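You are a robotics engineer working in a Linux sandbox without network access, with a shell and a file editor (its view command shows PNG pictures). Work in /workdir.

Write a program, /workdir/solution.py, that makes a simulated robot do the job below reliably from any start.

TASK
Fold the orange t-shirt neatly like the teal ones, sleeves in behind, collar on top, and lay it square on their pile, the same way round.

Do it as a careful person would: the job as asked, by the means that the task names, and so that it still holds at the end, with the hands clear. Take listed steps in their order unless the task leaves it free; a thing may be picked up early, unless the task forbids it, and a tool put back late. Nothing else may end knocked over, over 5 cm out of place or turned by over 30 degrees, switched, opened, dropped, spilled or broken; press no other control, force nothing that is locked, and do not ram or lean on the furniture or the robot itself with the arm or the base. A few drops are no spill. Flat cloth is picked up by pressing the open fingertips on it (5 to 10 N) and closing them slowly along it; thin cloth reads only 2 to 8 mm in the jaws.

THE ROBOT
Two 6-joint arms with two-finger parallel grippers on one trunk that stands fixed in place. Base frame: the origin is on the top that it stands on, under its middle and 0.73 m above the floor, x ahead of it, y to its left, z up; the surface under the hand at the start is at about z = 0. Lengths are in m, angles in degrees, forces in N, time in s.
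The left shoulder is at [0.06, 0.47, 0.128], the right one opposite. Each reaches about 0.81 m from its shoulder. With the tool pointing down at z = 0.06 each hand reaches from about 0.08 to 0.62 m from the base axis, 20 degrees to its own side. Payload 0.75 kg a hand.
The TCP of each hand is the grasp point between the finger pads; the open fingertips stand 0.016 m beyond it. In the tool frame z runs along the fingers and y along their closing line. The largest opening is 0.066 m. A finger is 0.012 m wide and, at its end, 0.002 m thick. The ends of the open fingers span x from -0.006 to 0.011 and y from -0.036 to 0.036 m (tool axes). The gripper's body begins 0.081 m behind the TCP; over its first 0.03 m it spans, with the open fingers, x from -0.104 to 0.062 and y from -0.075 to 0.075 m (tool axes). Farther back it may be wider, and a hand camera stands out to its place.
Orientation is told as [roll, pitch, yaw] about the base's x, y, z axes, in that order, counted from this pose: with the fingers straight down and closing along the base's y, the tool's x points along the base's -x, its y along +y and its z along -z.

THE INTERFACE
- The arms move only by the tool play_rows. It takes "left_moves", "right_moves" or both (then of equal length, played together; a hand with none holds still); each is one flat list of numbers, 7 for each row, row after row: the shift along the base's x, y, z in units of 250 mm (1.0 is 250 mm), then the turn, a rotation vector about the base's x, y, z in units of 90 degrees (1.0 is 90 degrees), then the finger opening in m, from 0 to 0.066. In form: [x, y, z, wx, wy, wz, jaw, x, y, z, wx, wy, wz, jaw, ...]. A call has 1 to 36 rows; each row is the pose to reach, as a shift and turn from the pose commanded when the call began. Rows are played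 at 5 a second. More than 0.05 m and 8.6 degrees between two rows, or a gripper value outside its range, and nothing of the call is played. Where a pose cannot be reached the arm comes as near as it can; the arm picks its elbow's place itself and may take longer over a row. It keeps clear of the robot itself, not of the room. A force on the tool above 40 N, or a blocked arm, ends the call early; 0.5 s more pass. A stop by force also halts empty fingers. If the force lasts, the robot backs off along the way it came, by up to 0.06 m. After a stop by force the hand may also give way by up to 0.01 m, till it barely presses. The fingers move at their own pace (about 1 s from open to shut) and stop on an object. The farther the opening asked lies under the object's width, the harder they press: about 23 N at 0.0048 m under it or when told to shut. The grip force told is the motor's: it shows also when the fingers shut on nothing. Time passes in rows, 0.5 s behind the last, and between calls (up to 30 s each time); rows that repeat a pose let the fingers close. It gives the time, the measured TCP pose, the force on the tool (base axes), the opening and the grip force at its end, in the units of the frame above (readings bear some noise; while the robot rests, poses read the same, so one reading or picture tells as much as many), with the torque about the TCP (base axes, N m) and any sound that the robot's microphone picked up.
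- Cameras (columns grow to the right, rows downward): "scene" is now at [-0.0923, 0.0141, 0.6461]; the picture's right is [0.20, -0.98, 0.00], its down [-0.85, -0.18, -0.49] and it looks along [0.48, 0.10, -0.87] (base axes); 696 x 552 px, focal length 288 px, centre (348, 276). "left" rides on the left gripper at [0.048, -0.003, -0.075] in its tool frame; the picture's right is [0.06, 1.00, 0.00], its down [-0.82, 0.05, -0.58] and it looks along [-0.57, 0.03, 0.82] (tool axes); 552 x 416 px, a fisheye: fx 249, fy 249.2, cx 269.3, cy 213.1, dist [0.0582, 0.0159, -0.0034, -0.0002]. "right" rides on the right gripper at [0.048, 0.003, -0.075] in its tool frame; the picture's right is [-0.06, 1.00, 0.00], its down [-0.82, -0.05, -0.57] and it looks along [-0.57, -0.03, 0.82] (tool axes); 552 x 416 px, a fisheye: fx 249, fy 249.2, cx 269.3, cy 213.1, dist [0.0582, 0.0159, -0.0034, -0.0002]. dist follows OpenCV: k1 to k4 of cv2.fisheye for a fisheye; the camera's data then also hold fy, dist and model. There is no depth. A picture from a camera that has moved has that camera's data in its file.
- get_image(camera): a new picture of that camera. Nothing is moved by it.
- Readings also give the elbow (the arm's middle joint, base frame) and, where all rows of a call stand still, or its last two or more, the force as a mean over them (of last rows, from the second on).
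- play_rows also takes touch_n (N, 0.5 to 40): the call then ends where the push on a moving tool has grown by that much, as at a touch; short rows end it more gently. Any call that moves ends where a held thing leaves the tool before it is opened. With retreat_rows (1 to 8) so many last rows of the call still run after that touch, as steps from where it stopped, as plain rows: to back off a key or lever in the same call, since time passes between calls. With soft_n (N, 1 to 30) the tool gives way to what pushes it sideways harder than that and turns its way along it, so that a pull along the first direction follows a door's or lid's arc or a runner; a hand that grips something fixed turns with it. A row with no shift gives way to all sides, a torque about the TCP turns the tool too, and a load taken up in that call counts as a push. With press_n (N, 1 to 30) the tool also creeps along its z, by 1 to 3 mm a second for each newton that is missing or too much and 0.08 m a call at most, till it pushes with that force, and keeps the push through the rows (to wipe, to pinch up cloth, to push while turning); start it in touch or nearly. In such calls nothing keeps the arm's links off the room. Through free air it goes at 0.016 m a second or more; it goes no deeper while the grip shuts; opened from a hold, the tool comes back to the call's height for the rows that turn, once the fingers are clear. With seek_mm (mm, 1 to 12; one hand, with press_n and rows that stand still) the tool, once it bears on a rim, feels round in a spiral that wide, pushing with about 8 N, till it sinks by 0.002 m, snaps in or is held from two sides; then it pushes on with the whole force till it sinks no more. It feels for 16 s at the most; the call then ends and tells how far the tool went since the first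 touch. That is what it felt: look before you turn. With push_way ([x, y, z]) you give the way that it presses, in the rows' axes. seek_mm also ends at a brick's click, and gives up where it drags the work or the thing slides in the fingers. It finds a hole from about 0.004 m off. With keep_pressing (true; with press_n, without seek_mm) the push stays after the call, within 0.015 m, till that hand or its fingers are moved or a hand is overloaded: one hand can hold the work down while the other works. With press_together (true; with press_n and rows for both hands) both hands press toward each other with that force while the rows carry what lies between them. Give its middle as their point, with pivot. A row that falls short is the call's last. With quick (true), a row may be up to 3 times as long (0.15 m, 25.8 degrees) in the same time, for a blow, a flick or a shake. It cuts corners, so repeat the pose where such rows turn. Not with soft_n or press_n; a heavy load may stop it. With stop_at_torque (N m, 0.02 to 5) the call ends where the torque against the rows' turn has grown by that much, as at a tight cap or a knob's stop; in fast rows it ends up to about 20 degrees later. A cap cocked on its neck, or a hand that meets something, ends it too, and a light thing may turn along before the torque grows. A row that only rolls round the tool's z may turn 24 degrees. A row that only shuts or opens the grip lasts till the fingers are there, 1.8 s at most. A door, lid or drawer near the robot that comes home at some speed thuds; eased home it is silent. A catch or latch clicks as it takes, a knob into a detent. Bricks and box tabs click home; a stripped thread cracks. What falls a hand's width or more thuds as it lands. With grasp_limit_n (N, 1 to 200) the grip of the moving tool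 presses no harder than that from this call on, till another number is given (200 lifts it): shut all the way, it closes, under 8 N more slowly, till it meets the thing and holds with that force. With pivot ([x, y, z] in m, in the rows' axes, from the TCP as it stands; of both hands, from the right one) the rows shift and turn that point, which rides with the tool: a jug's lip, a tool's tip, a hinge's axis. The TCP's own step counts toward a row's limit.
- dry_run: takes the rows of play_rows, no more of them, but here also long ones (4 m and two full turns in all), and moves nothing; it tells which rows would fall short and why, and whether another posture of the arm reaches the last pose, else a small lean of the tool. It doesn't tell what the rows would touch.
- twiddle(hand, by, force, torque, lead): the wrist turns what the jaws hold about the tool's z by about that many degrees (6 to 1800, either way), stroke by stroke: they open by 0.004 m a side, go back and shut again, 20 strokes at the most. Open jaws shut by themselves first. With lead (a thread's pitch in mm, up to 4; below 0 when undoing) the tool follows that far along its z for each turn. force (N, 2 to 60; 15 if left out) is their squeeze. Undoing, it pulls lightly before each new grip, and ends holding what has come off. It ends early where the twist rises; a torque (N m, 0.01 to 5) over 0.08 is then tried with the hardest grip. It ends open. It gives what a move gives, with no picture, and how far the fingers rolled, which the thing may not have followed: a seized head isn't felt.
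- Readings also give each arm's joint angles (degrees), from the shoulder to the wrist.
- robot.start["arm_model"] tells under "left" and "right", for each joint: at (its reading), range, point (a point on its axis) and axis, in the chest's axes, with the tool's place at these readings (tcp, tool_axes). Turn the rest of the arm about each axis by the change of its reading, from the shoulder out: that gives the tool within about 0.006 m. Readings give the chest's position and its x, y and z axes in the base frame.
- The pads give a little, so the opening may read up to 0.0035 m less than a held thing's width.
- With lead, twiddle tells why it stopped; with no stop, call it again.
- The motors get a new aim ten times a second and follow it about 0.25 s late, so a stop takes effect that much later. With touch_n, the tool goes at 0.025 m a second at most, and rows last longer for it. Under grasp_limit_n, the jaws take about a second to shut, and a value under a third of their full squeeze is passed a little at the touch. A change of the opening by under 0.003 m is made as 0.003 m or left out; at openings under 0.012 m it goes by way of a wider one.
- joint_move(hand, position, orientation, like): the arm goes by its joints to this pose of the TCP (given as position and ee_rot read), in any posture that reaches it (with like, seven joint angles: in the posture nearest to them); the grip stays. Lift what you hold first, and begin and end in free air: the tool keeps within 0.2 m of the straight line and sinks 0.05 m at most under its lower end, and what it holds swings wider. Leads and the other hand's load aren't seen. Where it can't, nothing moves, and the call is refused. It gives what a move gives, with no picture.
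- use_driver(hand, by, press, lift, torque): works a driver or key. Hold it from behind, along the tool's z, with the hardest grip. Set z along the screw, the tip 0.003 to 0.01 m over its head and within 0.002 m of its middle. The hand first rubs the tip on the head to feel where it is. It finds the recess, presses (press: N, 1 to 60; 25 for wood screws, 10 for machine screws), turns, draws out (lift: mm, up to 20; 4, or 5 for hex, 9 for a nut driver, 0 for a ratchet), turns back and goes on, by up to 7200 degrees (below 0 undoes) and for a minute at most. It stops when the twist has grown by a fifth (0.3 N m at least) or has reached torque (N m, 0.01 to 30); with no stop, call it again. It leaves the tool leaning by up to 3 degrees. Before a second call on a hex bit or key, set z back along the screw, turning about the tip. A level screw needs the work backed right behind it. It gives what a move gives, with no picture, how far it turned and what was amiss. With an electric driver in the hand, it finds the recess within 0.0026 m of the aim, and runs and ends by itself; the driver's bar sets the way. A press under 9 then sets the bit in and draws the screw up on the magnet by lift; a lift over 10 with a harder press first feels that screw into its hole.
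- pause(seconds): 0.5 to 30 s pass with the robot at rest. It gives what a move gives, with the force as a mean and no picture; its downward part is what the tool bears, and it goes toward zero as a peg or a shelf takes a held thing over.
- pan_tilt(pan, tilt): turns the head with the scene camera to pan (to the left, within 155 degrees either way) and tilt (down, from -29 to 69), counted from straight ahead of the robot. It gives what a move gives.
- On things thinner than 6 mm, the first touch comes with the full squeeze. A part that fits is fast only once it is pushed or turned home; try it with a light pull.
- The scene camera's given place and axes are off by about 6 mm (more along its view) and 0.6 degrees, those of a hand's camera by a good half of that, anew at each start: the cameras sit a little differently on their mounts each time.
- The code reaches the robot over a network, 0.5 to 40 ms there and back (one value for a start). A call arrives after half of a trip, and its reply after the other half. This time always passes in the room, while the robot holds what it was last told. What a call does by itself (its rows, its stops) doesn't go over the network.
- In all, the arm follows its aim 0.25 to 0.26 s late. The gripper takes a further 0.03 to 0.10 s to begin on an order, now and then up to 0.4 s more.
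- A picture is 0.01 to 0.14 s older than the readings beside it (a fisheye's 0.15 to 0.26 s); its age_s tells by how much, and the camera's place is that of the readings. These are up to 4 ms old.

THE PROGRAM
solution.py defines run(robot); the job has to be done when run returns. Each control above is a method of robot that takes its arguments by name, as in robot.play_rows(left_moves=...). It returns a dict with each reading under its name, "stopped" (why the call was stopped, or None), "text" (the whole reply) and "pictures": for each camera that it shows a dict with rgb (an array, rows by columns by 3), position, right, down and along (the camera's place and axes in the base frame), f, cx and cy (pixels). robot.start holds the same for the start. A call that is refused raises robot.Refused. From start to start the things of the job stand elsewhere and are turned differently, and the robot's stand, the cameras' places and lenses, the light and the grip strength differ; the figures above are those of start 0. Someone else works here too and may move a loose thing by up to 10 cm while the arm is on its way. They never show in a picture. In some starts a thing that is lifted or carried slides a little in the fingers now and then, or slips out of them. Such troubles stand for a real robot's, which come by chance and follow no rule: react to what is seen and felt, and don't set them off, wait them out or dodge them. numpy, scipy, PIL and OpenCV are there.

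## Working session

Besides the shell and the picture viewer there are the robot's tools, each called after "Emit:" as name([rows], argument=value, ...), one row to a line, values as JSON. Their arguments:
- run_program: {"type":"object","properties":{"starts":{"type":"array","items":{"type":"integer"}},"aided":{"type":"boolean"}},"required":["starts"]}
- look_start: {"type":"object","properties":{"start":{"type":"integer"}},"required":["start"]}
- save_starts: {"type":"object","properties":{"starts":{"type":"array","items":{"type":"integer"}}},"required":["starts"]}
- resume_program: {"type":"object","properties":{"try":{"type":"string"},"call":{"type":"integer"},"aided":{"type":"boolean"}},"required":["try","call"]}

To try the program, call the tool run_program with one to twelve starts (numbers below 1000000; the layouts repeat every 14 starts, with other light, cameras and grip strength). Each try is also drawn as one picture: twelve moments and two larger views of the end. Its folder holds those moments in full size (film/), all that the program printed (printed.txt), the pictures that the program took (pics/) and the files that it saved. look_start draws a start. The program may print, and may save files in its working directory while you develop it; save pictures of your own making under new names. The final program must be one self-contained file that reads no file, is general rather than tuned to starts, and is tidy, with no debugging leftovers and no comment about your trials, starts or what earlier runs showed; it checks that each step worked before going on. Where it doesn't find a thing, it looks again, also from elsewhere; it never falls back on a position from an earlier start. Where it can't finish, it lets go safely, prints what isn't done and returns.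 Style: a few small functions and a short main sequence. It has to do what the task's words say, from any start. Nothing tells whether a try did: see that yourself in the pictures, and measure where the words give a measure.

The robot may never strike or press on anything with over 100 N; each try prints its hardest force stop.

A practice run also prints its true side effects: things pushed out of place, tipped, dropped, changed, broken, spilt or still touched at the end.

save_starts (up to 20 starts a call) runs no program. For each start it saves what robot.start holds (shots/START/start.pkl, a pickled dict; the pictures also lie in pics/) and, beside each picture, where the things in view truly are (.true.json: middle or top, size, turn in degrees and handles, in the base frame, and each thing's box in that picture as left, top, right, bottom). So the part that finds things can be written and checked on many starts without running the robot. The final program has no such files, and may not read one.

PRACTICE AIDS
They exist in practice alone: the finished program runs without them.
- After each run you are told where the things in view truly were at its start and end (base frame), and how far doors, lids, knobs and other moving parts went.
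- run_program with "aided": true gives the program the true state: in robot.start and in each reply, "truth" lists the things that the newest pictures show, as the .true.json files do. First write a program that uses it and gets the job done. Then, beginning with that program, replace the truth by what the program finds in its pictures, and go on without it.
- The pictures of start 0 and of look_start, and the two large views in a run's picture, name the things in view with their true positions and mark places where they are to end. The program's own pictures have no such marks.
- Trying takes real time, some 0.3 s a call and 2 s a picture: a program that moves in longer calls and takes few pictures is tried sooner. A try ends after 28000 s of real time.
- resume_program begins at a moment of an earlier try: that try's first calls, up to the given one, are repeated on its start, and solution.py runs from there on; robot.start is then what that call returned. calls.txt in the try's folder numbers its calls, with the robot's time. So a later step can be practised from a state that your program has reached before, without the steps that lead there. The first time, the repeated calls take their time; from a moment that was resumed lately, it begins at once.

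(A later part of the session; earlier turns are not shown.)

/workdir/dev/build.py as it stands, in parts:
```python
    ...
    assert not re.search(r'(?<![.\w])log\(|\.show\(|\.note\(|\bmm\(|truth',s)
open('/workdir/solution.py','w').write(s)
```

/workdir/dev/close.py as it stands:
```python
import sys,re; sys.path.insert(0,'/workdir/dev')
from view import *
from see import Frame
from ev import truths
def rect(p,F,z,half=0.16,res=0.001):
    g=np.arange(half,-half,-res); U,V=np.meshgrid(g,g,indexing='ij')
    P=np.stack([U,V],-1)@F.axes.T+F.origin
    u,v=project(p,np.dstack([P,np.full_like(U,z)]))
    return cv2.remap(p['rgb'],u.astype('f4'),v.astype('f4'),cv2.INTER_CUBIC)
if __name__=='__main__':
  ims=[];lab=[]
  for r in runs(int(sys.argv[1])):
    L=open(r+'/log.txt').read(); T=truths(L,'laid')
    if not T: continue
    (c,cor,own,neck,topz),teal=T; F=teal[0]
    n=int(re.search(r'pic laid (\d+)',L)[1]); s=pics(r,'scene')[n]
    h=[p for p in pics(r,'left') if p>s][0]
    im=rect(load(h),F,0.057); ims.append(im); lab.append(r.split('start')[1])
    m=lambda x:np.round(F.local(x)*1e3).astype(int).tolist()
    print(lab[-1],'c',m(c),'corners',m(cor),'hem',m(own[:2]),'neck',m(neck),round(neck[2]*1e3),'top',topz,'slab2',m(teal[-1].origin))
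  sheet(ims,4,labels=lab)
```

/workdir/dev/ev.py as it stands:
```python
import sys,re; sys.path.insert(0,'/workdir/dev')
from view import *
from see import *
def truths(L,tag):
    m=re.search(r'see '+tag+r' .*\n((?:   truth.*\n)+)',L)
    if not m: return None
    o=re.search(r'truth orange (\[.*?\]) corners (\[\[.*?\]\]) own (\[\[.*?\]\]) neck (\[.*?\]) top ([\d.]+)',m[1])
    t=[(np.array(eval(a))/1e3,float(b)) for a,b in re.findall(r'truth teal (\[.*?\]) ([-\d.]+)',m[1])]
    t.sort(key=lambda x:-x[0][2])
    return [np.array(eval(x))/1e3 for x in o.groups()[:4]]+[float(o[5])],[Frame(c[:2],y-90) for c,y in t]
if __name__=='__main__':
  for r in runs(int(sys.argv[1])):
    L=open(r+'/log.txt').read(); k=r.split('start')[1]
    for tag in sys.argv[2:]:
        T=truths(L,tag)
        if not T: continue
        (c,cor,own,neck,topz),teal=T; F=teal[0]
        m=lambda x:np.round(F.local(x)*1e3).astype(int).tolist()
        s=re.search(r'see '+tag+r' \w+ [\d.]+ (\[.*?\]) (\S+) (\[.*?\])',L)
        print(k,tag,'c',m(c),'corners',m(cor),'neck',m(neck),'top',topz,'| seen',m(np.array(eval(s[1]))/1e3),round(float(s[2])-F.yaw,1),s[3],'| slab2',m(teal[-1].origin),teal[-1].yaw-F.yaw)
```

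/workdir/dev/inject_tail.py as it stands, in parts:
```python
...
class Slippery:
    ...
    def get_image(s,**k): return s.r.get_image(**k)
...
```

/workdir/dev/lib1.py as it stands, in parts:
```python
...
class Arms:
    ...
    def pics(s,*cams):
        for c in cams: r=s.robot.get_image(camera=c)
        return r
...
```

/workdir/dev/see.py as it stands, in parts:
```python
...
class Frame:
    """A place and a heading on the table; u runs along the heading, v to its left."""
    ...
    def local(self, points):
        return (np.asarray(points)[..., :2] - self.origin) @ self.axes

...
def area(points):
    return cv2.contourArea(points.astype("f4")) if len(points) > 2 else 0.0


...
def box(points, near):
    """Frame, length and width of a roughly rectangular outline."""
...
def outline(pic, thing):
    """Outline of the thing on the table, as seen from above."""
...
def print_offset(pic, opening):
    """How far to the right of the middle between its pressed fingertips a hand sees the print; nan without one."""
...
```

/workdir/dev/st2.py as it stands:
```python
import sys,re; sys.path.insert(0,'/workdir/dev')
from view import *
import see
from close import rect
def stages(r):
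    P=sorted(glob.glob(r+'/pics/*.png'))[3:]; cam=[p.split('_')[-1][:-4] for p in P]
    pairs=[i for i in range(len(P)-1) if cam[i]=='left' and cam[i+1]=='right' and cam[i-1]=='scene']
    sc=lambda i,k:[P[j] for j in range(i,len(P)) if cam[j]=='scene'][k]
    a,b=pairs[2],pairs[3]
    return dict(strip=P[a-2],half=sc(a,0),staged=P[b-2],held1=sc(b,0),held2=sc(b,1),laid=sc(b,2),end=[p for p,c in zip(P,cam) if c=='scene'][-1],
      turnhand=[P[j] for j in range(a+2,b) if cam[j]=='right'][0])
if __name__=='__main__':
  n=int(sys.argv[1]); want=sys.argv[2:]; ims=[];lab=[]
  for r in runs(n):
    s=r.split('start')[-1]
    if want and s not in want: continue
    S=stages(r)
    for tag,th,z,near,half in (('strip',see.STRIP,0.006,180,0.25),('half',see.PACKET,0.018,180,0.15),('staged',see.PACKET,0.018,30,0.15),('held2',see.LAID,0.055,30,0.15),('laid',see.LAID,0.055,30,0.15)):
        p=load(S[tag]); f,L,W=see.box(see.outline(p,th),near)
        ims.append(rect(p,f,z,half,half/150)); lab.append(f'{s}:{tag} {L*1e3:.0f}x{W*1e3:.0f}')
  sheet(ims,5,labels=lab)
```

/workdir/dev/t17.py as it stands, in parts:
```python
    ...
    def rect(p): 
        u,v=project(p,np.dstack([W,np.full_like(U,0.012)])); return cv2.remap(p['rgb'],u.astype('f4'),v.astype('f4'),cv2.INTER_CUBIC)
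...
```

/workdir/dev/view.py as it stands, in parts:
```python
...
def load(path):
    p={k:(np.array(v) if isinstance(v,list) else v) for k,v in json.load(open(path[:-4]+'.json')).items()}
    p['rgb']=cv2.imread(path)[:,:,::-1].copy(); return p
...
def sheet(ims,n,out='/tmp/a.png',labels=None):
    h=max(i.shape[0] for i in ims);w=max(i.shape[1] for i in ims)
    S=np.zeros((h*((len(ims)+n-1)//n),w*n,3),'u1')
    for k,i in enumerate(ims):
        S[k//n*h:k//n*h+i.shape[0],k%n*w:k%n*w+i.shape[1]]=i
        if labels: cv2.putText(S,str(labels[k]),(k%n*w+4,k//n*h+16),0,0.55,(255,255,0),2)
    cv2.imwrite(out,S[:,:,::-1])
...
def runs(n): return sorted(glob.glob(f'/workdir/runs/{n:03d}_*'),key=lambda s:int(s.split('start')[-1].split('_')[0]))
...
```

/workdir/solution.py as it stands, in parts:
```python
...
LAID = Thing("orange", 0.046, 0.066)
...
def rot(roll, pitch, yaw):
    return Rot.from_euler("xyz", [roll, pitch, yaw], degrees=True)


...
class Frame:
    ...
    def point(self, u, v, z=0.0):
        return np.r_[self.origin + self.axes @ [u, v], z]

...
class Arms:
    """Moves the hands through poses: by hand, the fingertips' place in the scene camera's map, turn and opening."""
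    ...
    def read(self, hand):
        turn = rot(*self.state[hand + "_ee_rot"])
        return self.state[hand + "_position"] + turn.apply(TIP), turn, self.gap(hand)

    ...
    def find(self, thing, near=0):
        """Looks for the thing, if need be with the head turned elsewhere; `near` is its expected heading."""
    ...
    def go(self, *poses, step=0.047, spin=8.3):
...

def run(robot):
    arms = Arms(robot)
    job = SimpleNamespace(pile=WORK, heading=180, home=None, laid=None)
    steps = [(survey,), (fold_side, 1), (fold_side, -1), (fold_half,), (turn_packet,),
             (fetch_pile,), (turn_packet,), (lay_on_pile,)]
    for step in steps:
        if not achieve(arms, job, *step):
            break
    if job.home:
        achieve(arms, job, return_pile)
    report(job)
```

View /tmp/b.png

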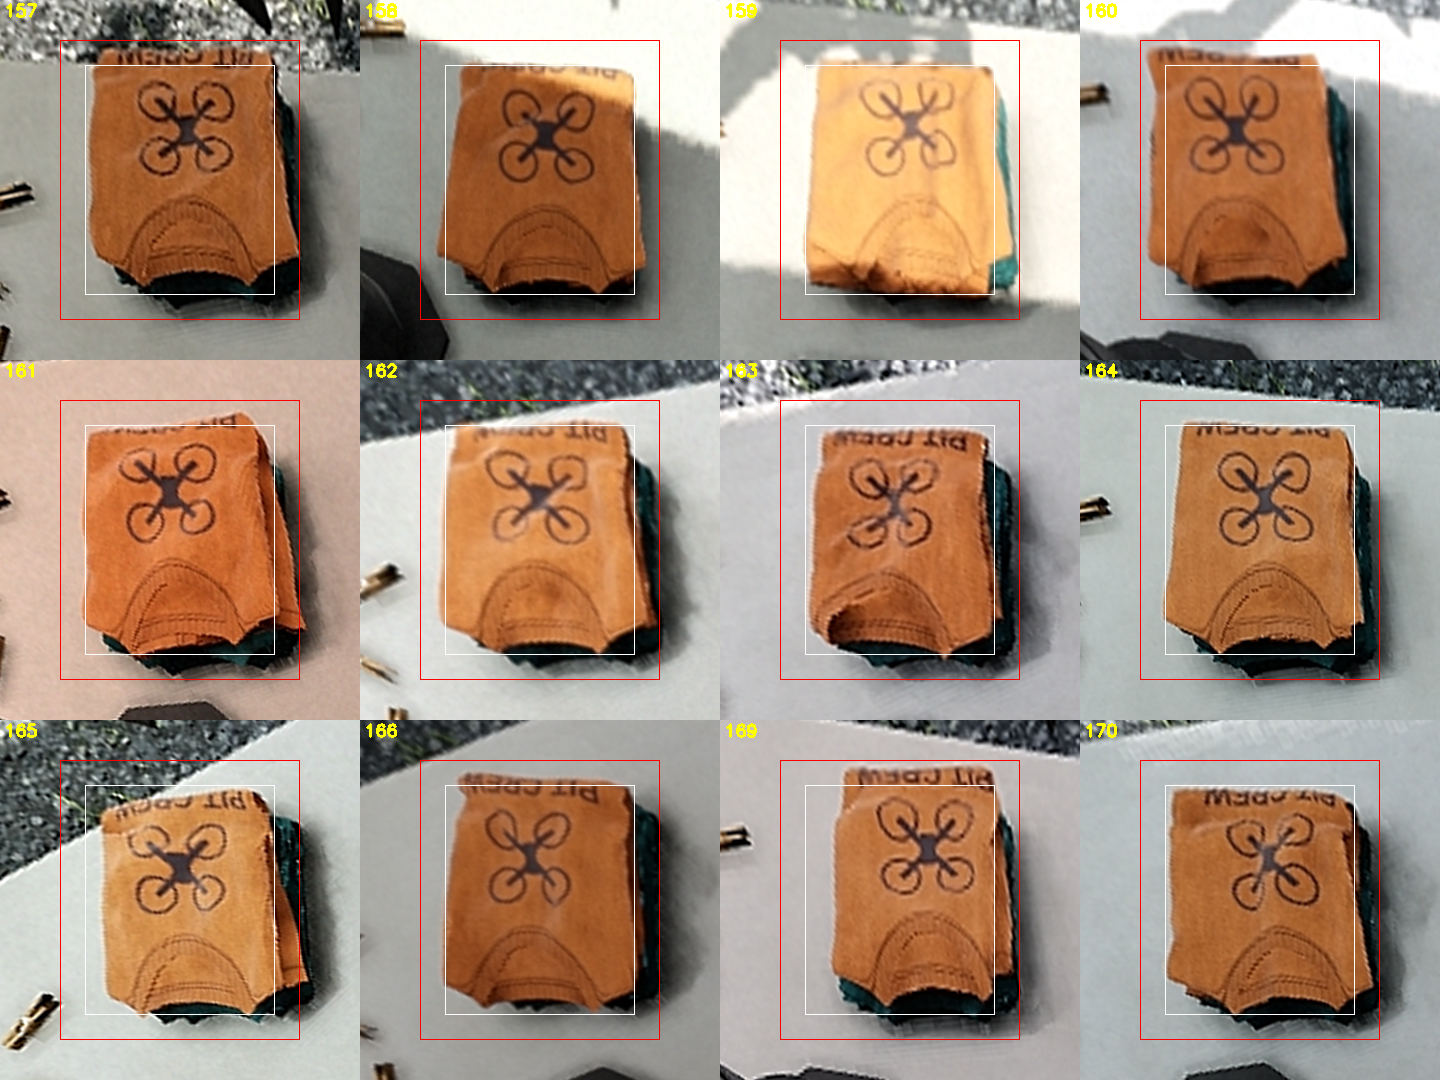

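```bash
cd /workdir && python3 dev/st2.py 44 159 161 163 165
```

```text
(no output)
```

View /tmp/a.png

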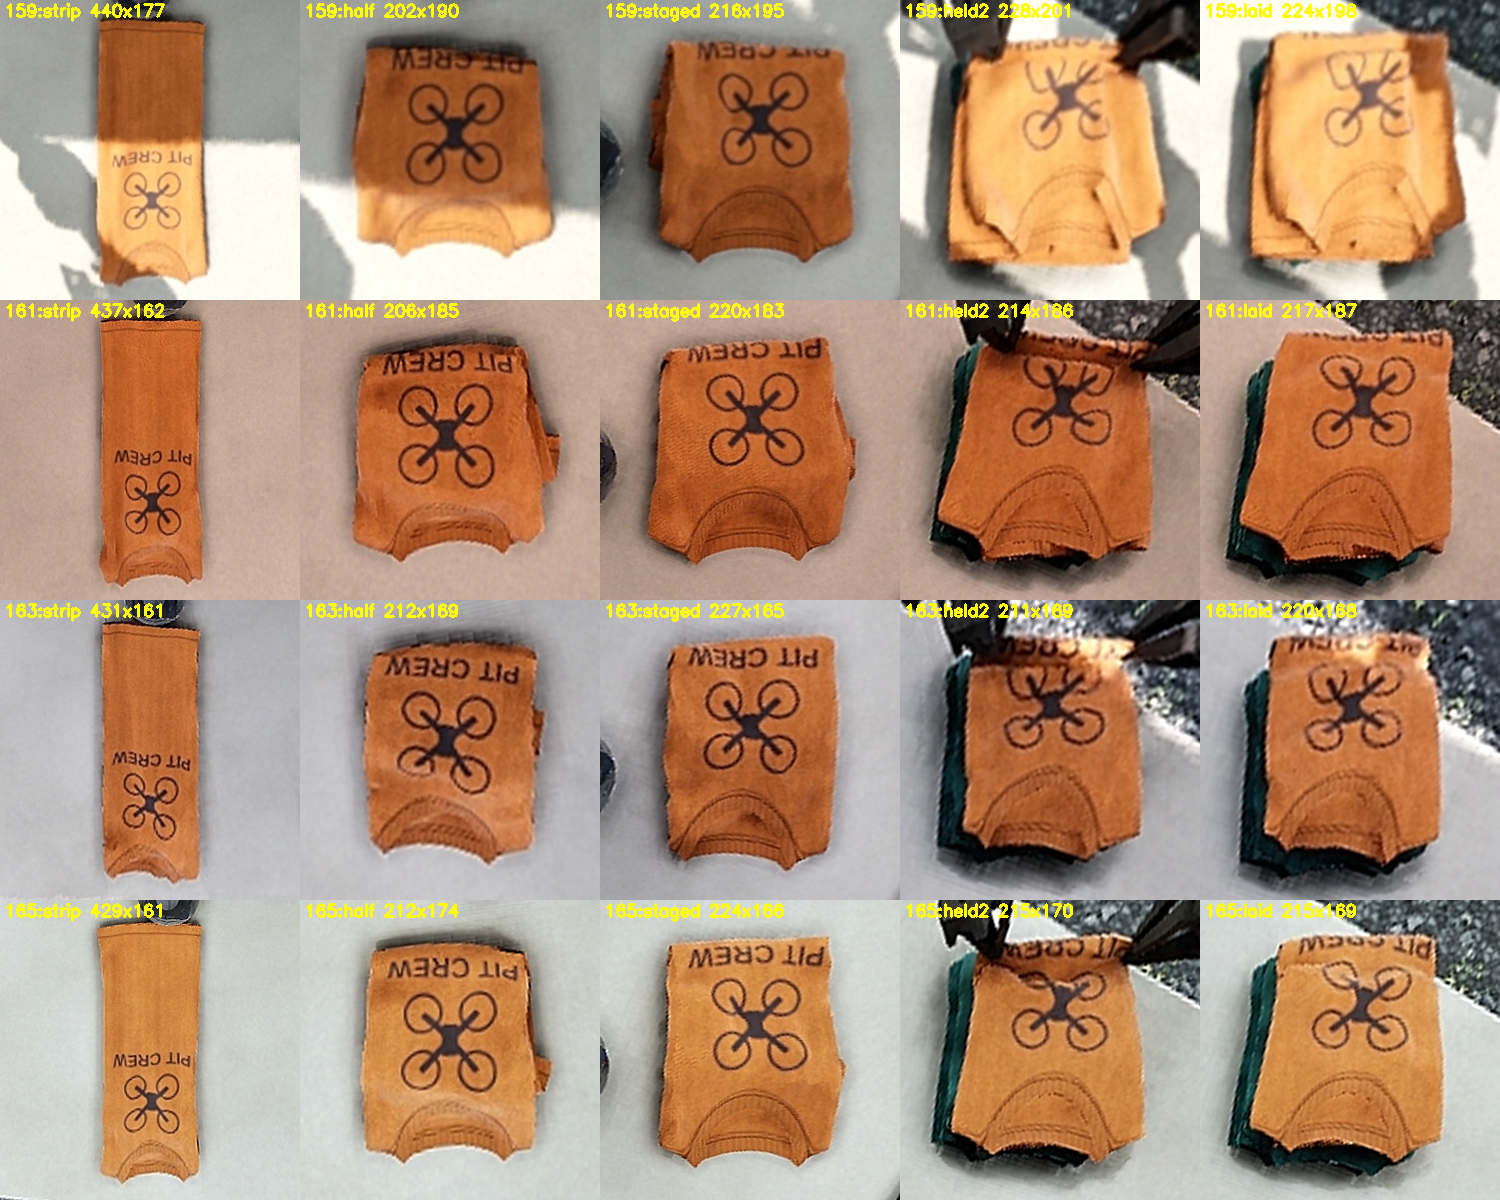

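```bash
cd /workdir && ls runs/044_start161 runs/044_start161/film; python3 -c "
from PIL import Image; import glob
for f in sorted(glob.glob('runs/044_start161/film/*'))[-4:]+['runs/044_start161/film.png']:
    try: print(f, Image.open(f).size)
    except Exception as e: print(f)
"
```

```text
runs/044_start161:
calls.txt
film
film.png
pics
printed.txt
solution.py

runs/044_start161/film:
00_0s.png
01_6s.png
02_22s.png
03_37s.png
04_58s.png
05_69s.png
06_78s.png
07_89s.png
08_98s.png
09_112s.png
10_126s.png
11_139s.png
runs/044_start161/film/08_98s.png (640, 400)
runs/044_start161/film/09_112s.png (640, 400)
runs/044_start161/film/10_126s.png (640, 400)
runs/044_start161/film/11_139s.png (640, 400)
runs/044_start161/film.png (1280, 1000)
```

View /workdir/runs/044_start161/film.png

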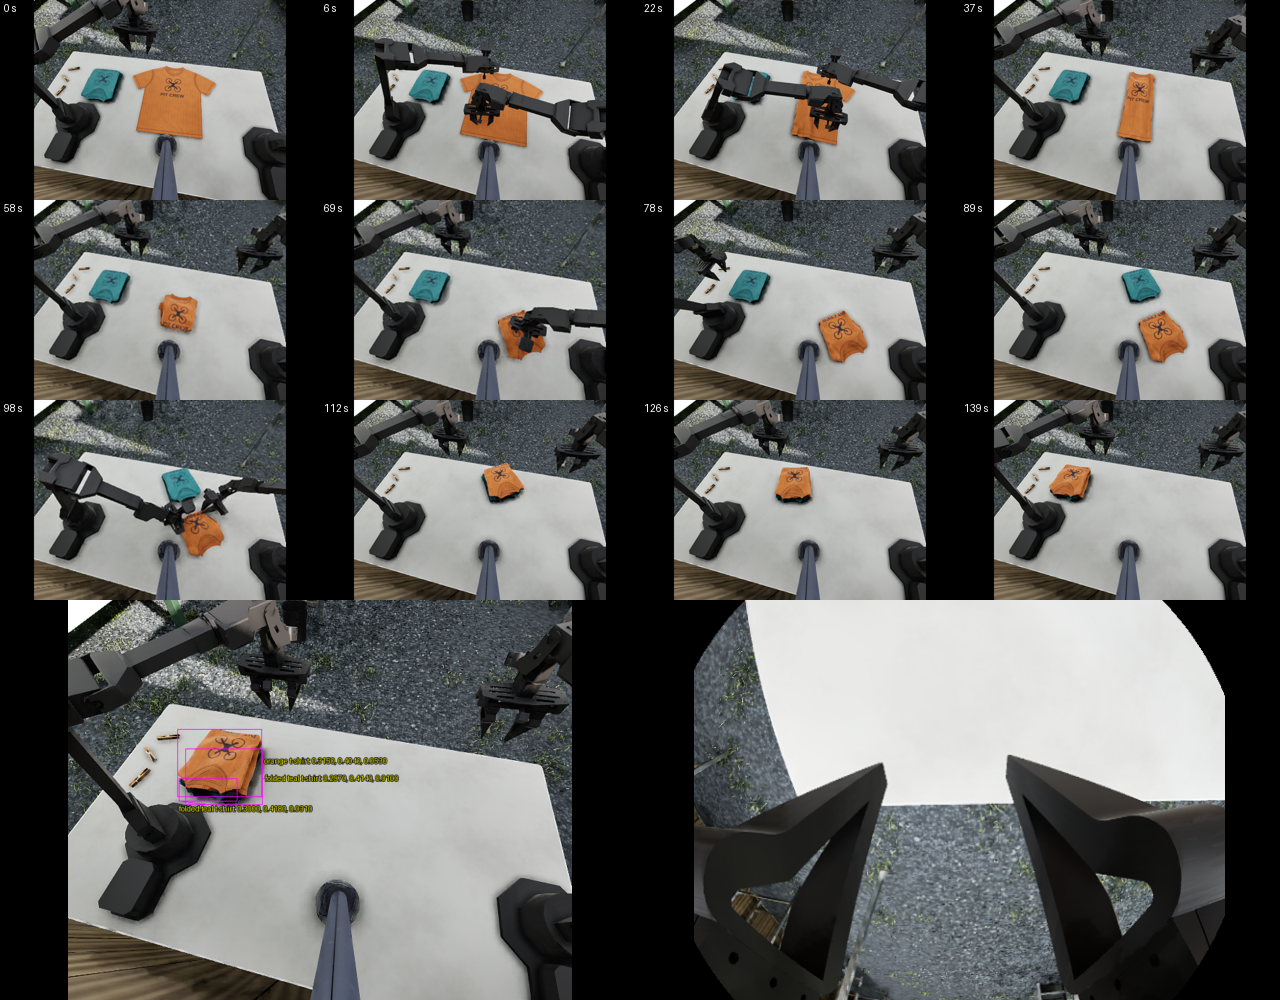

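```bash
cd /workdir && cat > dev/mid.py <<'E'
import sys,re; sys.path.insert(0,'/workdir/dev')
from st2 import *
ims=[];lab=[]
for r in runs(int(sys.argv[1])):
    s=r.split('start')[-1]; best=None
    for path in pics(r,'scene')[-7:]:
        p=load(path); pts=see.outline(p,see.LAID)
        if see.area(pts)<0.022: continue
        f,L,W=see.box(pts,15); lat=f.local(p['position'])[1]
        if best is None or abs(lat)<abs(best[0])-0.01: best=(lat,p,f,L,W)
    lat,p,f,L,W=best
    im=rect(p,f,0.055,0.14,0.0008).copy(); cv2.line(im,(10,340),(10+int(15/0.8),340),(255,0,0),3)
    ims.append(im); lab.append(f'{s} {L*1e3:.0f}x{W*1e3:.0f} cam {lat*100:+.0f}cm')
sheet(ims,4,labels=lab)
E
python3 dev/mid.py 44
```

```text
(no output)
```

View /tmp/a.png

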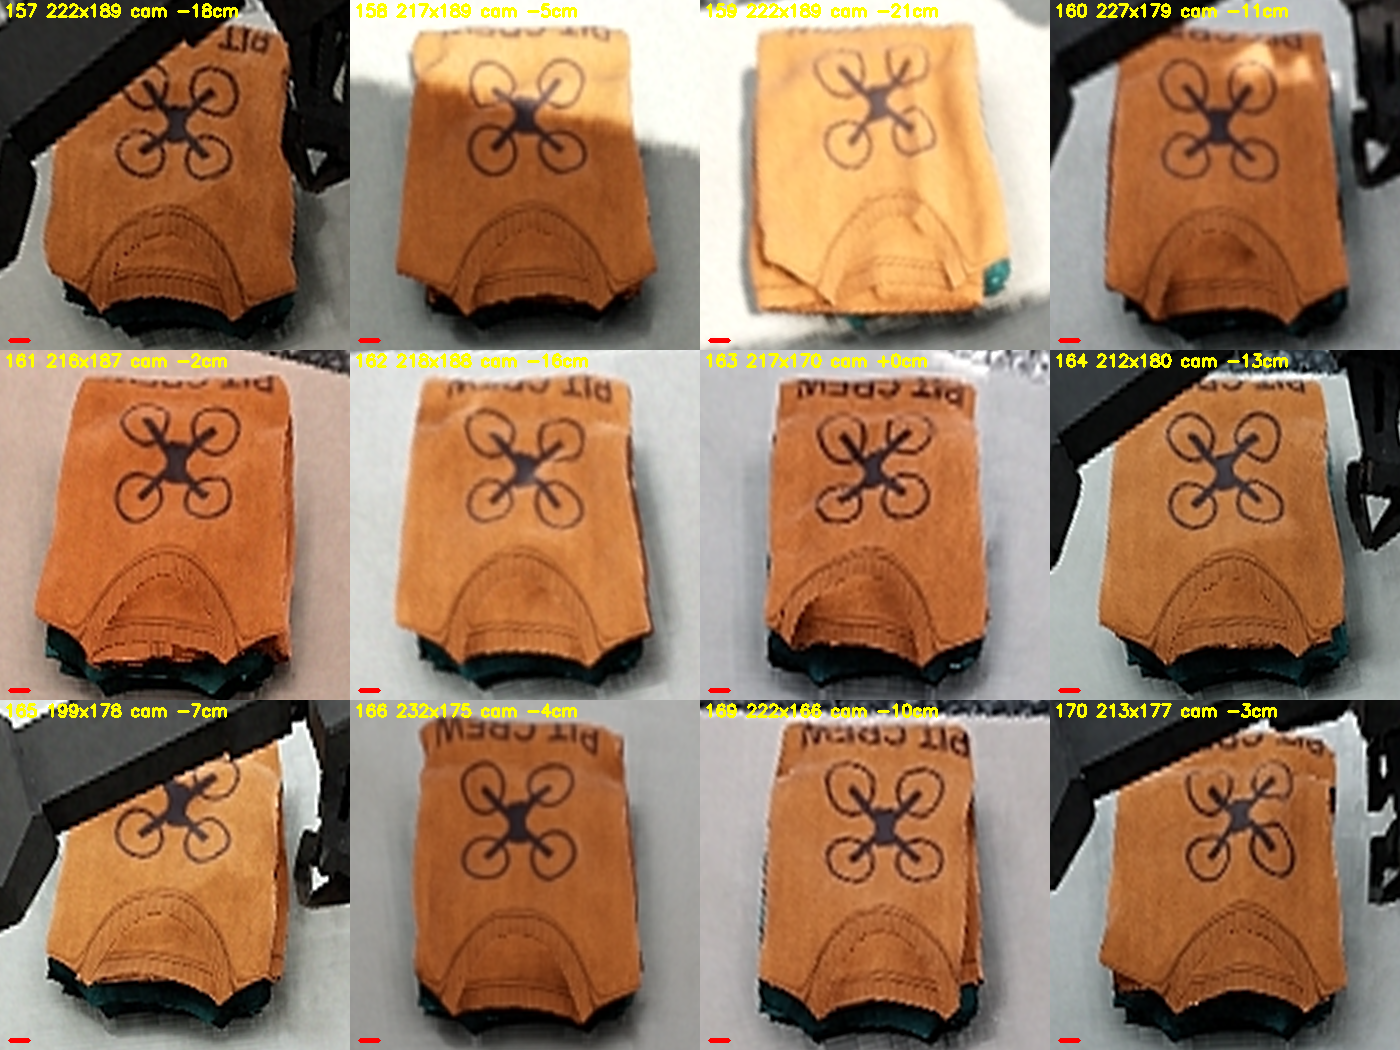

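```bash
cd /workdir && python3 dev/close.py 40 >/dev/null; cat dev/sk.py | head -40; for n in 039 040; do for d in runs/${n}_*; do echo -n "${d##*start}: "; grep -E "see (home|halfdone|laid)" $d/log.txt | sed -E 's/see (\w+) \w+ \S+ \[[^]]*\] \S+ (\[[^]]*\]).*/\1 \2/' | tr '\n' ' '; grep -E "  print|press lead" $d/log.txt | sed -E 's/ +(pic press )?//' | tr '\n' ' '; echo; done; done
```

```text
import sys,re; sys.path.insert(0,'/workdir/dev')
from view import *
from see import Frame
from ev import truths
def fr(L,tag):
    m=re.findall(r'see '+tag+r' \w+ [\d.]+ \[(-?\d+), (-?\d+)\] ([-0-9.]+)',L)[0]; return Frame(np.array(m[:2],float)/1e3,float(m[2]))
A=[]
for n in map(int,sys.argv[1:]):
  for r in runs(n):
    L=open(r+'/log.txt').read()
    if 'TROUBLE fold' in L or 'see halfdone' not in L: continue
    out=[]
    for tag in ('strip','halfdone','laid'):
        T=truths(L,tag)
        if not T: out.append(np.nan); continue
        (c,cor,own,neck,topz),teal=T; F=fr(L,tag); own=np.array(own)
        d=F.local(neck)[1]-F.local(own[:2]).mean(0)[1]
        out.append(d*1e3*(-1 if tag=='laid' else 1))
    seg=L[L.index('see strip'):L.index('see halfdone')]
    pr=[eval(x)[0] for x in re.findall(r'print (\[.*?\])',seg)]
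    gaps=re.findall(r'shut .*?tip=\[(\d+).*?gap=([0-9.]+)',seg)
    A.append([out[1]-out[0],out[2]-out[0]])
    print(r.split('/')[-1],'skew',np.round(A[-1]),'print',pr,gaps)
A=np.array(A); print(np.nanmean(A,0),np.nanstd(A,0),len(A))
145: home [212, 180] halfdone [222, 169] laid [227, 162] print [2, 5] 0.55 print [4, -1] 0.33 lead 0.3 
146: home [210, 182] halfdone [215, 186] laid [225, 183] print [0, -2] 0.75 print [2, 0] 0.38 lead 1.8 
147: home [210, 180] halfdone [218, 187] laid [215, 179] print [3, 0] 0.7 print [4, -6] 0.34 lead 6.1 lead 1.6 
148: home [205, 176] halfdone [216, 173] laid [225, 166] print [-8, -2] 0.55 print [-2, -8] 0.43 lead 0.9 
149: home [214, 183] halfdone [219, 191] laid [213, 183] print [1, -1] 0.8 print [3, -1] 0.62 lead 9.8 lead 3.5 lead 3.8 
150: home [216, 184] halfdone [213, 198] laid [221, 200] print [20, 9] 0.72 print [-1, -2] 0.69 lead 12.1 lead 3.1 lead -1.7 
151: home [213, 188] halfdone [225, 186] laid [225, 181] print [1, 0] 0.53 print [-5, -7] 0.41 lead 0.9 
152: home [204, 178] halfdone [209, 178] laid [208, 173] print [-12, 4] 0.72 print [-19, -4] 0.52 lead 7.1 lead 4.7 lead 2.0 
153: home [208, 184] halfdone [221, 189] laid [218, 183] print [-12, 10] 0.47 print [-10, -7] 0.65 lead -0.8 
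154: home [215, 190] halfdone [225, 198] laid [230, 185] print [10, 2] 0.73 print [2, -4] 0.37 lead 3.4 lead 2.5 lead 1.8 
155: home [210, 179] halfdone [226, 175] laid [229, 171] print [-5, 6] 0.51 print [-6, -10] 0.53 lead 2.3 lead 1.4 
156: home [212, 183] halfdone [219, 192] laid [225, 194] print [-6, -4] 0.76 print [-6, -6] 0.58 lead -0.4 
145: home [212, 179] halfdone [223, 182] laid [228, 173] print [3, 1] 0.66 print [5, -6] 0.61 lead -0.7 
146: home [209, 181] halfdone [217, 190] laid [220, 189] print [1, -2] 0.68 print [1, -9] 0.7 lead 0.6 
147: home [209, 180] halfdone [220, 190] laid [216, 188] print [2, 0] 0.68 print [4, -10] 0.44 lead 0.2 
148: home [205, 176] halfdone [217, 182] laid [213, 183] print [-7, 0] 0.76 print [-4, -10] 0.53 lead 5.5 lead 0.4 
149: home [214, 184] halfdone [219, 203] laid [223, 204] print [2, 1] 0.46 print [4, -4] 0.67 lead 10.5 lead 4.4 lead 0.5 
150: home [216, 184] halfdone [219, 196] laid [230, 197] print [17, 6] 0.53 print [5, -1] 0.64 lead 11.9 lead -1.1 
151: home [213, 188] halfdone [223, 192] laid [217, 186] print [-1, 1] 0.4 print [-4, -9] 0.6 lead 4.5 lead 5.0 lead 0.6 
152: home [206, 178] halfdone [212, 166] laid [211, 160] print [-12, 8] 0.53 print [-18, -9] 0.6 lead 2.8 lead 5.3 lead 2.5 
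153: home [208, 184] halfdone [213, 198] laid [215, 190] print [-10, -1] 0.62 print [-9, -10] 0.45 lead -7.0 lead 0.1 
154: home [214, 188] halfdone [220, 192] laid [223, 189] print [9, 0] 0.62 print [1, -8] 0.54 lead 0.5 
155: home [210, 179] halfdone [230, 182] laid [230, 177] print [-8, 10] 0.35 print [-1, -10] 0.41 lead 4.4 lead 3.6 lead 2.3 
156: home [212, 182] halfdone [217, 188] laid [224, 182] print [-4, 0] 0.67 print [-6, -2] 0.57 lead 0.0 
```

View /tmp/a.png

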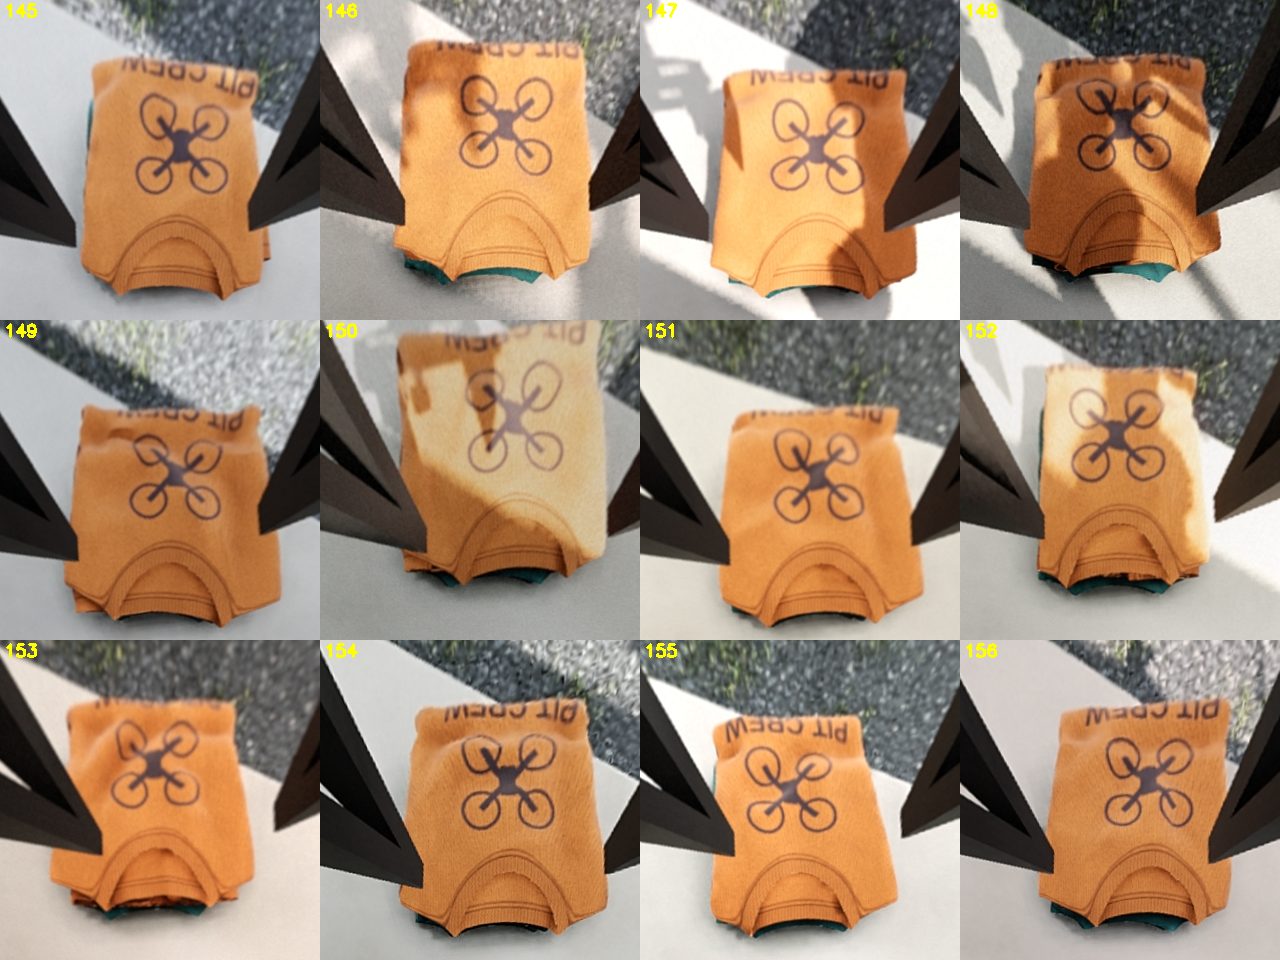

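```bash
cd /workdir && cat > dev/t46.py <<'E'
import sys,re; sys.path.insert(0,'/workdir/dev')
from st2 import *
ims=[];lab=[];R=[]
for n in (40,44):
  for r in runs(n):
    s=r.split('start')[-1]
    P=sorted(glob.glob(r+'/pics/*.png'))[3:]; cam=[p.split('_')[-1][:-4] for p in P]
    a=[i for i in range(len(P)-1) if cam[i]=='left' and cam[i+1]=='right' and cam[i-1]=='scene'][2]
    j=a+2; o=[]
    while cam[j]=='left' and cam[j+1]=='right':
        o=[see.print_offset(load(P[j+k]),0.052)*1e3 for k in (0,1)]; last=j; j+=2
    S=stages(r); L=see.box(see.outline(load(S['laid']),see.LAID),30)[1] if n==44 else np.nan
    print(n,s,np.round(o,1),'common %.1f'%((o[0]-o[1])/2),'laid %.0f'%(L*1e3)); R.append((o[0]-o[1])/2)
    if n==44: ims.append(load(P[last])['rgb'][100:260,150:390]); lab.append(s)
print(np.nanmean(R),np.nanstd(R))
sheet(ims,6,labels=lab)
E
python3 dev/t46.py
```

```text
40 145 [ 14.7 -14.4] common 14.6 laid nan
40 146 [ 7.1 -5.5] common 6.3 laid nan
40 147 [ 12.9 -11.7] common 12.3 laid nan
40 148 [ 9.1 -7.7] common 8.4 laid nan
40 149 [10.5 -9. ] common 9.8 laid nan
40 150 [ 6.5 -6.6] common 6.6 laid nan
40 151 [ 14.  -12.4] common 13.2 laid nan
40 152 [12.6 -9.1] common 10.8 laid nan
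40 153 [ 7.8 -6.7] common 7.2 laid nan
40 154 [ 14.5 -13. ] common 13.7 laid nan
40 155 [ 17.3 -14. ] common 15.6 laid nan
40 156 [ 11.1 -10.1] common 10.6 laid nan
44 157 [10.2 -9.1] common 9.7 laid 221
44 158 [ 13.6 -10. ] common 11.8 laid 217
44 159 [ 3.4 -4.9] common 4.2 laid 224
44 160 [11.8 -9.5] common 10.7 laid 224
44 161 [ 5.7 -4.4] common 5.1 laid 217
44 162 [ 14.3 -13.8] common 14.1 laid 221
44 163 [ 18.3 -11.7] common 15.0 laid 220
44 164 [13.7 -9.2] common 11.5 laid 215
44 165 [ 14.5 -13.5] common 14.0 laid 215
44 166 [ 16.2 -14.3] common 15.3 laid 232
44 169 [ 14.  -14.6] common 14.3 laid 224
44 170 [13.3 -7.8] common 10.6 laid 215
11.050605762603704 3.3009422287539265
```

View /tmp/a.png

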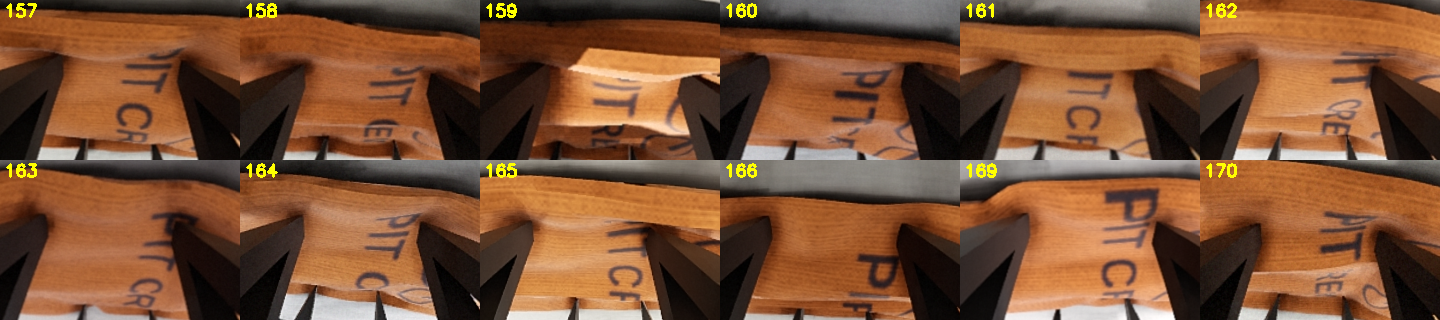

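```bash
cd /workdir && cmp solution.py dev/final_044.py && for s in 159 163 169 161; do tail -1 runs/044_start$s/calls.txt; done; python3 - <<'E'
s=open('/workdir/dev/final_044.py').read()
s=s[:s.index('def run(robot):')]+'''def run(robot):
    arms = Arms(robot)
    laid = arms.find(LAID, 0)
    F = laid.frame
    for u, v, z, p in ((-0.07, 0, 0.24, 25), (-0.03, 0, 0.2, 30)):
        arms.go({"left": (F.point(u, v, z), rot(0, p, F.yaw), 0.066)})
        robot.pause(seconds=0.5)
        r = robot.get_image(camera="left")
    for t in robot.get_image(camera="scene").get("truth", []) + r.get("truth", []):
        if "orange" in t["name"]: print({k: t[k] for k in ("corners", "neck", "top_z")}); break
'''
open('/workdir/solution.py','w').write(s)
E
```

```text
99 146.4 s get_image
99 147.1 s get_image
97 145.6 s get_image
90 139.4 s get_image
```

Emit:
resume_program(try="044_start159", call=99, aided=true)

```text
start 159: the program ran to its end; ended at 152 s after 9 calls; force stops 0; side effects: none; picture: runs/045_start159/film.png
truly, at the start (base frame, m): orange t-shirt middle [0.291, 0.0, 0.002], its own corners (two of the hem, then the upper outer ends) [[0.054, 0.159, 0.002], [0.065, -0.174, 0.002], [0.415, -0.248, 0.003], [0.397, 0.256, 0.003]], the middle of its top edge [0.494, 0.007, 0.002], 100% lying open; folded teal t-shirt middle [0.33, 0.392, 0.031], turned 101.0 degrees; folded teal t-shirt middle [0.331, 0.382, 0.01], turned 99.0 degrees
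truly, at the end (base frame, m): orange t-shirt middle [0.342, 0.396, 0.052], its own corners (two of the hem, then the upper outer ends) [[0.237, 0.388, 0.054], [0.23, 0.432, 0.052], [0.313, 0.346, 0.055], [0.293, 0.434, 0.051]], the middle of its top edge [0.243, 0.378, 0.055], 28% lying open; folded teal t-shirt middle [0.343, 0.393, 0.031], turned 96.0 degrees; folded teal t-shirt middle [0.34, 0.387, 0.01], turned 98.0 degrees; clothes peg middle [0.39, 0.66, 0.005], turned 110.0 degrees; clothes peg middle [0.22, 0.66, 0.005], turned 165.0 degrees; clothes peg middle [0.31, 0.68, 0.005], turned 55.0 degrees
{'corners': [[0.434, 0.488, 0.055], [0.226, 0.488, 0.041], [0.234, 0.307, 0.045], [0.443, 0.317, 0.06]], 'neck': [0.243, 0.378, 0.055], 'top_z': 0.078}
```

Emit:
resume_program(try="044_start163", call=99, aided=true)

```text
start 163: the program ran to its end; ended at 153 s after 9 calls; force stops 0; side effects: none; picture: runs/046_start163/film.png
truly, at the start (base frame, m): orange t-shirt middle [0.291, 0.0, 0.002], its own corners (two of the hem, then the upper outer ends) [[0.054, 0.159, 0.002], [0.065, -0.174, 0.002], [0.415, -0.248, 0.003], [0.397, 0.256, 0.003]], the middle of its top edge [0.494, 0.007, 0.002], 100% lying open; folded teal t-shirt middle [0.312, 0.388, 0.031], turned 84.0 degrees; folded teal t-shirt middle [0.314, 0.391, 0.01], turned 81.0 degrees
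truly, at the end (base frame, m): orange t-shirt middle [0.337, 0.371, 0.055], its own corners (two of the hem, then the upper outer ends) [[0.256, 0.389, 0.053], [0.234, 0.405, 0.049], [0.307, 0.37, 0.051], [0.344, 0.338, 0.069]], the middle of its top edge [0.233, 0.411, 0.052], 25% lying open; folded teal t-shirt middle [0.321, 0.381, 0.031], turned 79.0 degrees; folded teal t-shirt middle [0.324, 0.389, 0.01], turned 79.0 degrees; clothes peg middle [0.22, 0.66, 0.005], turned 165.0 degrees; clothes peg middle [0.39, 0.66, 0.005], turned 110.0 degrees; clothes peg middle [0.31, 0.68, 0.005], turned 55.0 degrees
{'corners': [[0.253, 0.479, 0.062], [0.217, 0.313, 0.057], [0.418, 0.279, 0.048], [0.448, 0.434, 0.057]], 'neck': [0.233, 0.411, 0.052], 'top_z': 0.077}
```

Emit:
resume_program(try="044_start169", call=97, aided=true)

```text
start 169: the program ran to its end; ended at 151 s after 9 calls; force stops 0; side effects: none; picture: runs/047_start169/film.png
truly, at the start (base frame, m): orange t-shirt middle [0.291, 0.0, 0.002], its own corners (two of the hem, then the upper outer ends) [[0.054, 0.159, 0.002], [0.065, -0.174, 0.002], [0.415, -0.248, 0.003], [0.397, 0.256, 0.003]], the middle of its top edge [0.494, 0.007, 0.002], 100% lying open; folded teal t-shirt middle [0.305, 0.4, 0.031], turned 111.0 degrees; folded teal t-shirt middle [0.307, 0.396, 0.01], turned 108.0 degrees
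truly, at the end (base frame, m): orange t-shirt middle [0.352, 0.401, 0.054], its own corners (two of the hem, then the upper outer ends) [[0.25, 0.373, 0.052], [0.257, 0.409, 0.05], [0.322, 0.339, 0.05], [0.33, 0.446, 0.054]], the middle of its top edge [0.244, 0.369, 0.054], 25% lying open; folded teal t-shirt middle [0.334, 0.401, 0.031], turned 99.0 degrees; folded teal t-shirt middle [0.333, 0.396, 0.01], turned 100.0 degrees; clothes peg middle [0.39, 0.66, 0.005], turned 110.0 degrees; clothes peg middle [0.22, 0.66, 0.005], turned 165.0 degrees; clothes peg middle [0.31, 0.68, 0.005], turned 55.0 degrees
{'corners': [[0.436, 0.485, 0.054], [0.237, 0.464, 0.061], [0.238, 0.313, 0.055], [0.46, 0.342, 0.056]], 'neck': [0.244, 0.369, 0.054], 'top_z': 0.075}
```

Emit:
resume_program(try="044_start161", call=90, aided=true)

```text
start 161: the program ran to its end; ended at 145 s after 9 calls; force stops 0; side effects: none; picture: runs/048_start161/film.png
truly, at the start (base frame, m): orange t-shirt middle [0.291, 0.0, 0.002], its own corners (two of the hem, then the upper outer ends) [[0.054, 0.159, 0.002], [0.065, -0.174, 0.002], [0.415, -0.248, 0.003], [0.397, 0.256, 0.003]], the middle of its top edge [0.494, 0.007, 0.002], 100% lying open; folded teal t-shirt middle [0.286, 0.418, 0.031], turned 90.0 degrees; folded teal t-shirt middle [0.287, 0.416, 0.01], turned 88.0 degrees
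truly, at the end (base frame, m): orange t-shirt middle [0.315, 0.404, 0.053], its own corners (two of the hem, then the upper outer ends) [[0.213, 0.374, 0.051], [0.203, 0.417, 0.053], [0.286, 0.382, 0.06], [0.286, 0.392, 0.06]], the middle of its top edge [0.214, 0.416, 0.052], 27% lying open; folded teal t-shirt middle [0.3, 0.418, 0.031], turned 86.0 degrees; folded teal t-shirt middle [0.297, 0.414, 0.01], turned 88.0 degrees; clothes peg middle [0.22, 0.66, 0.005], turned 165.0 degrees; clothes peg middle [0.31, 0.68, 0.005], turned 55.0 degrees; clothes peg middle [0.39, 0.66, 0.005], turned 110.0 degrees
{'corners': [[0.415, 0.481, 0.058], [0.232, 0.514, 0.049], [0.223, 0.309, 0.02], [0.417, 0.329, 0.054]], 'neck': [0.214, 0.416, 0.052], 'top_z': 0.073}
```

```bash
cd /workdir && cp dev/final_044.py solution.py && cmp solution.py runs/044_start157/solution.py && echo restored && cat > dev/t47.py <<'E'
import sys,re; sys.path.insert(0,'/workdir/dev')
from st2 import *
from see import Frame
E={l.split()[0]:list(map(float,l.split()[1:4])) for l in open('/workdir/dev/end044.txt')}
ims=[];lab=[]
for n in (45,46,47,48):
    r=runs(n)[0]; s=r.split('start')[-1]; F=Frame(E[s][:2],E[s][2]-90)
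    t=eval(open(r+'/printed.txt').read().strip().splitlines()[0]); print(s,np.round(F.local(np.array(t['corners']))*1e3).astype(int).tolist())
    im=rect(load(pics(r,'left')[-2]),F,0.058,0.15,0.0006).copy(); cv2.line(im,(10,490),(35,490),(255,0,0),3); ims.append(im); lab.append(s)
sheet(ims,2,labels=lab)
E
python3 dev/t47.py
```

```text
restored
159 [[100, 85], [-106, 107], [-117, -74], [92, -86]]
163 [[-85, 83], [-89, -87], [115, -82], [115, 76]]
169 [[114, 67], [-86, 77], [-109, -72], [115, -78]]
161 [[110, 71], [-75, 91], [-69, -114], [123, -81]]
```

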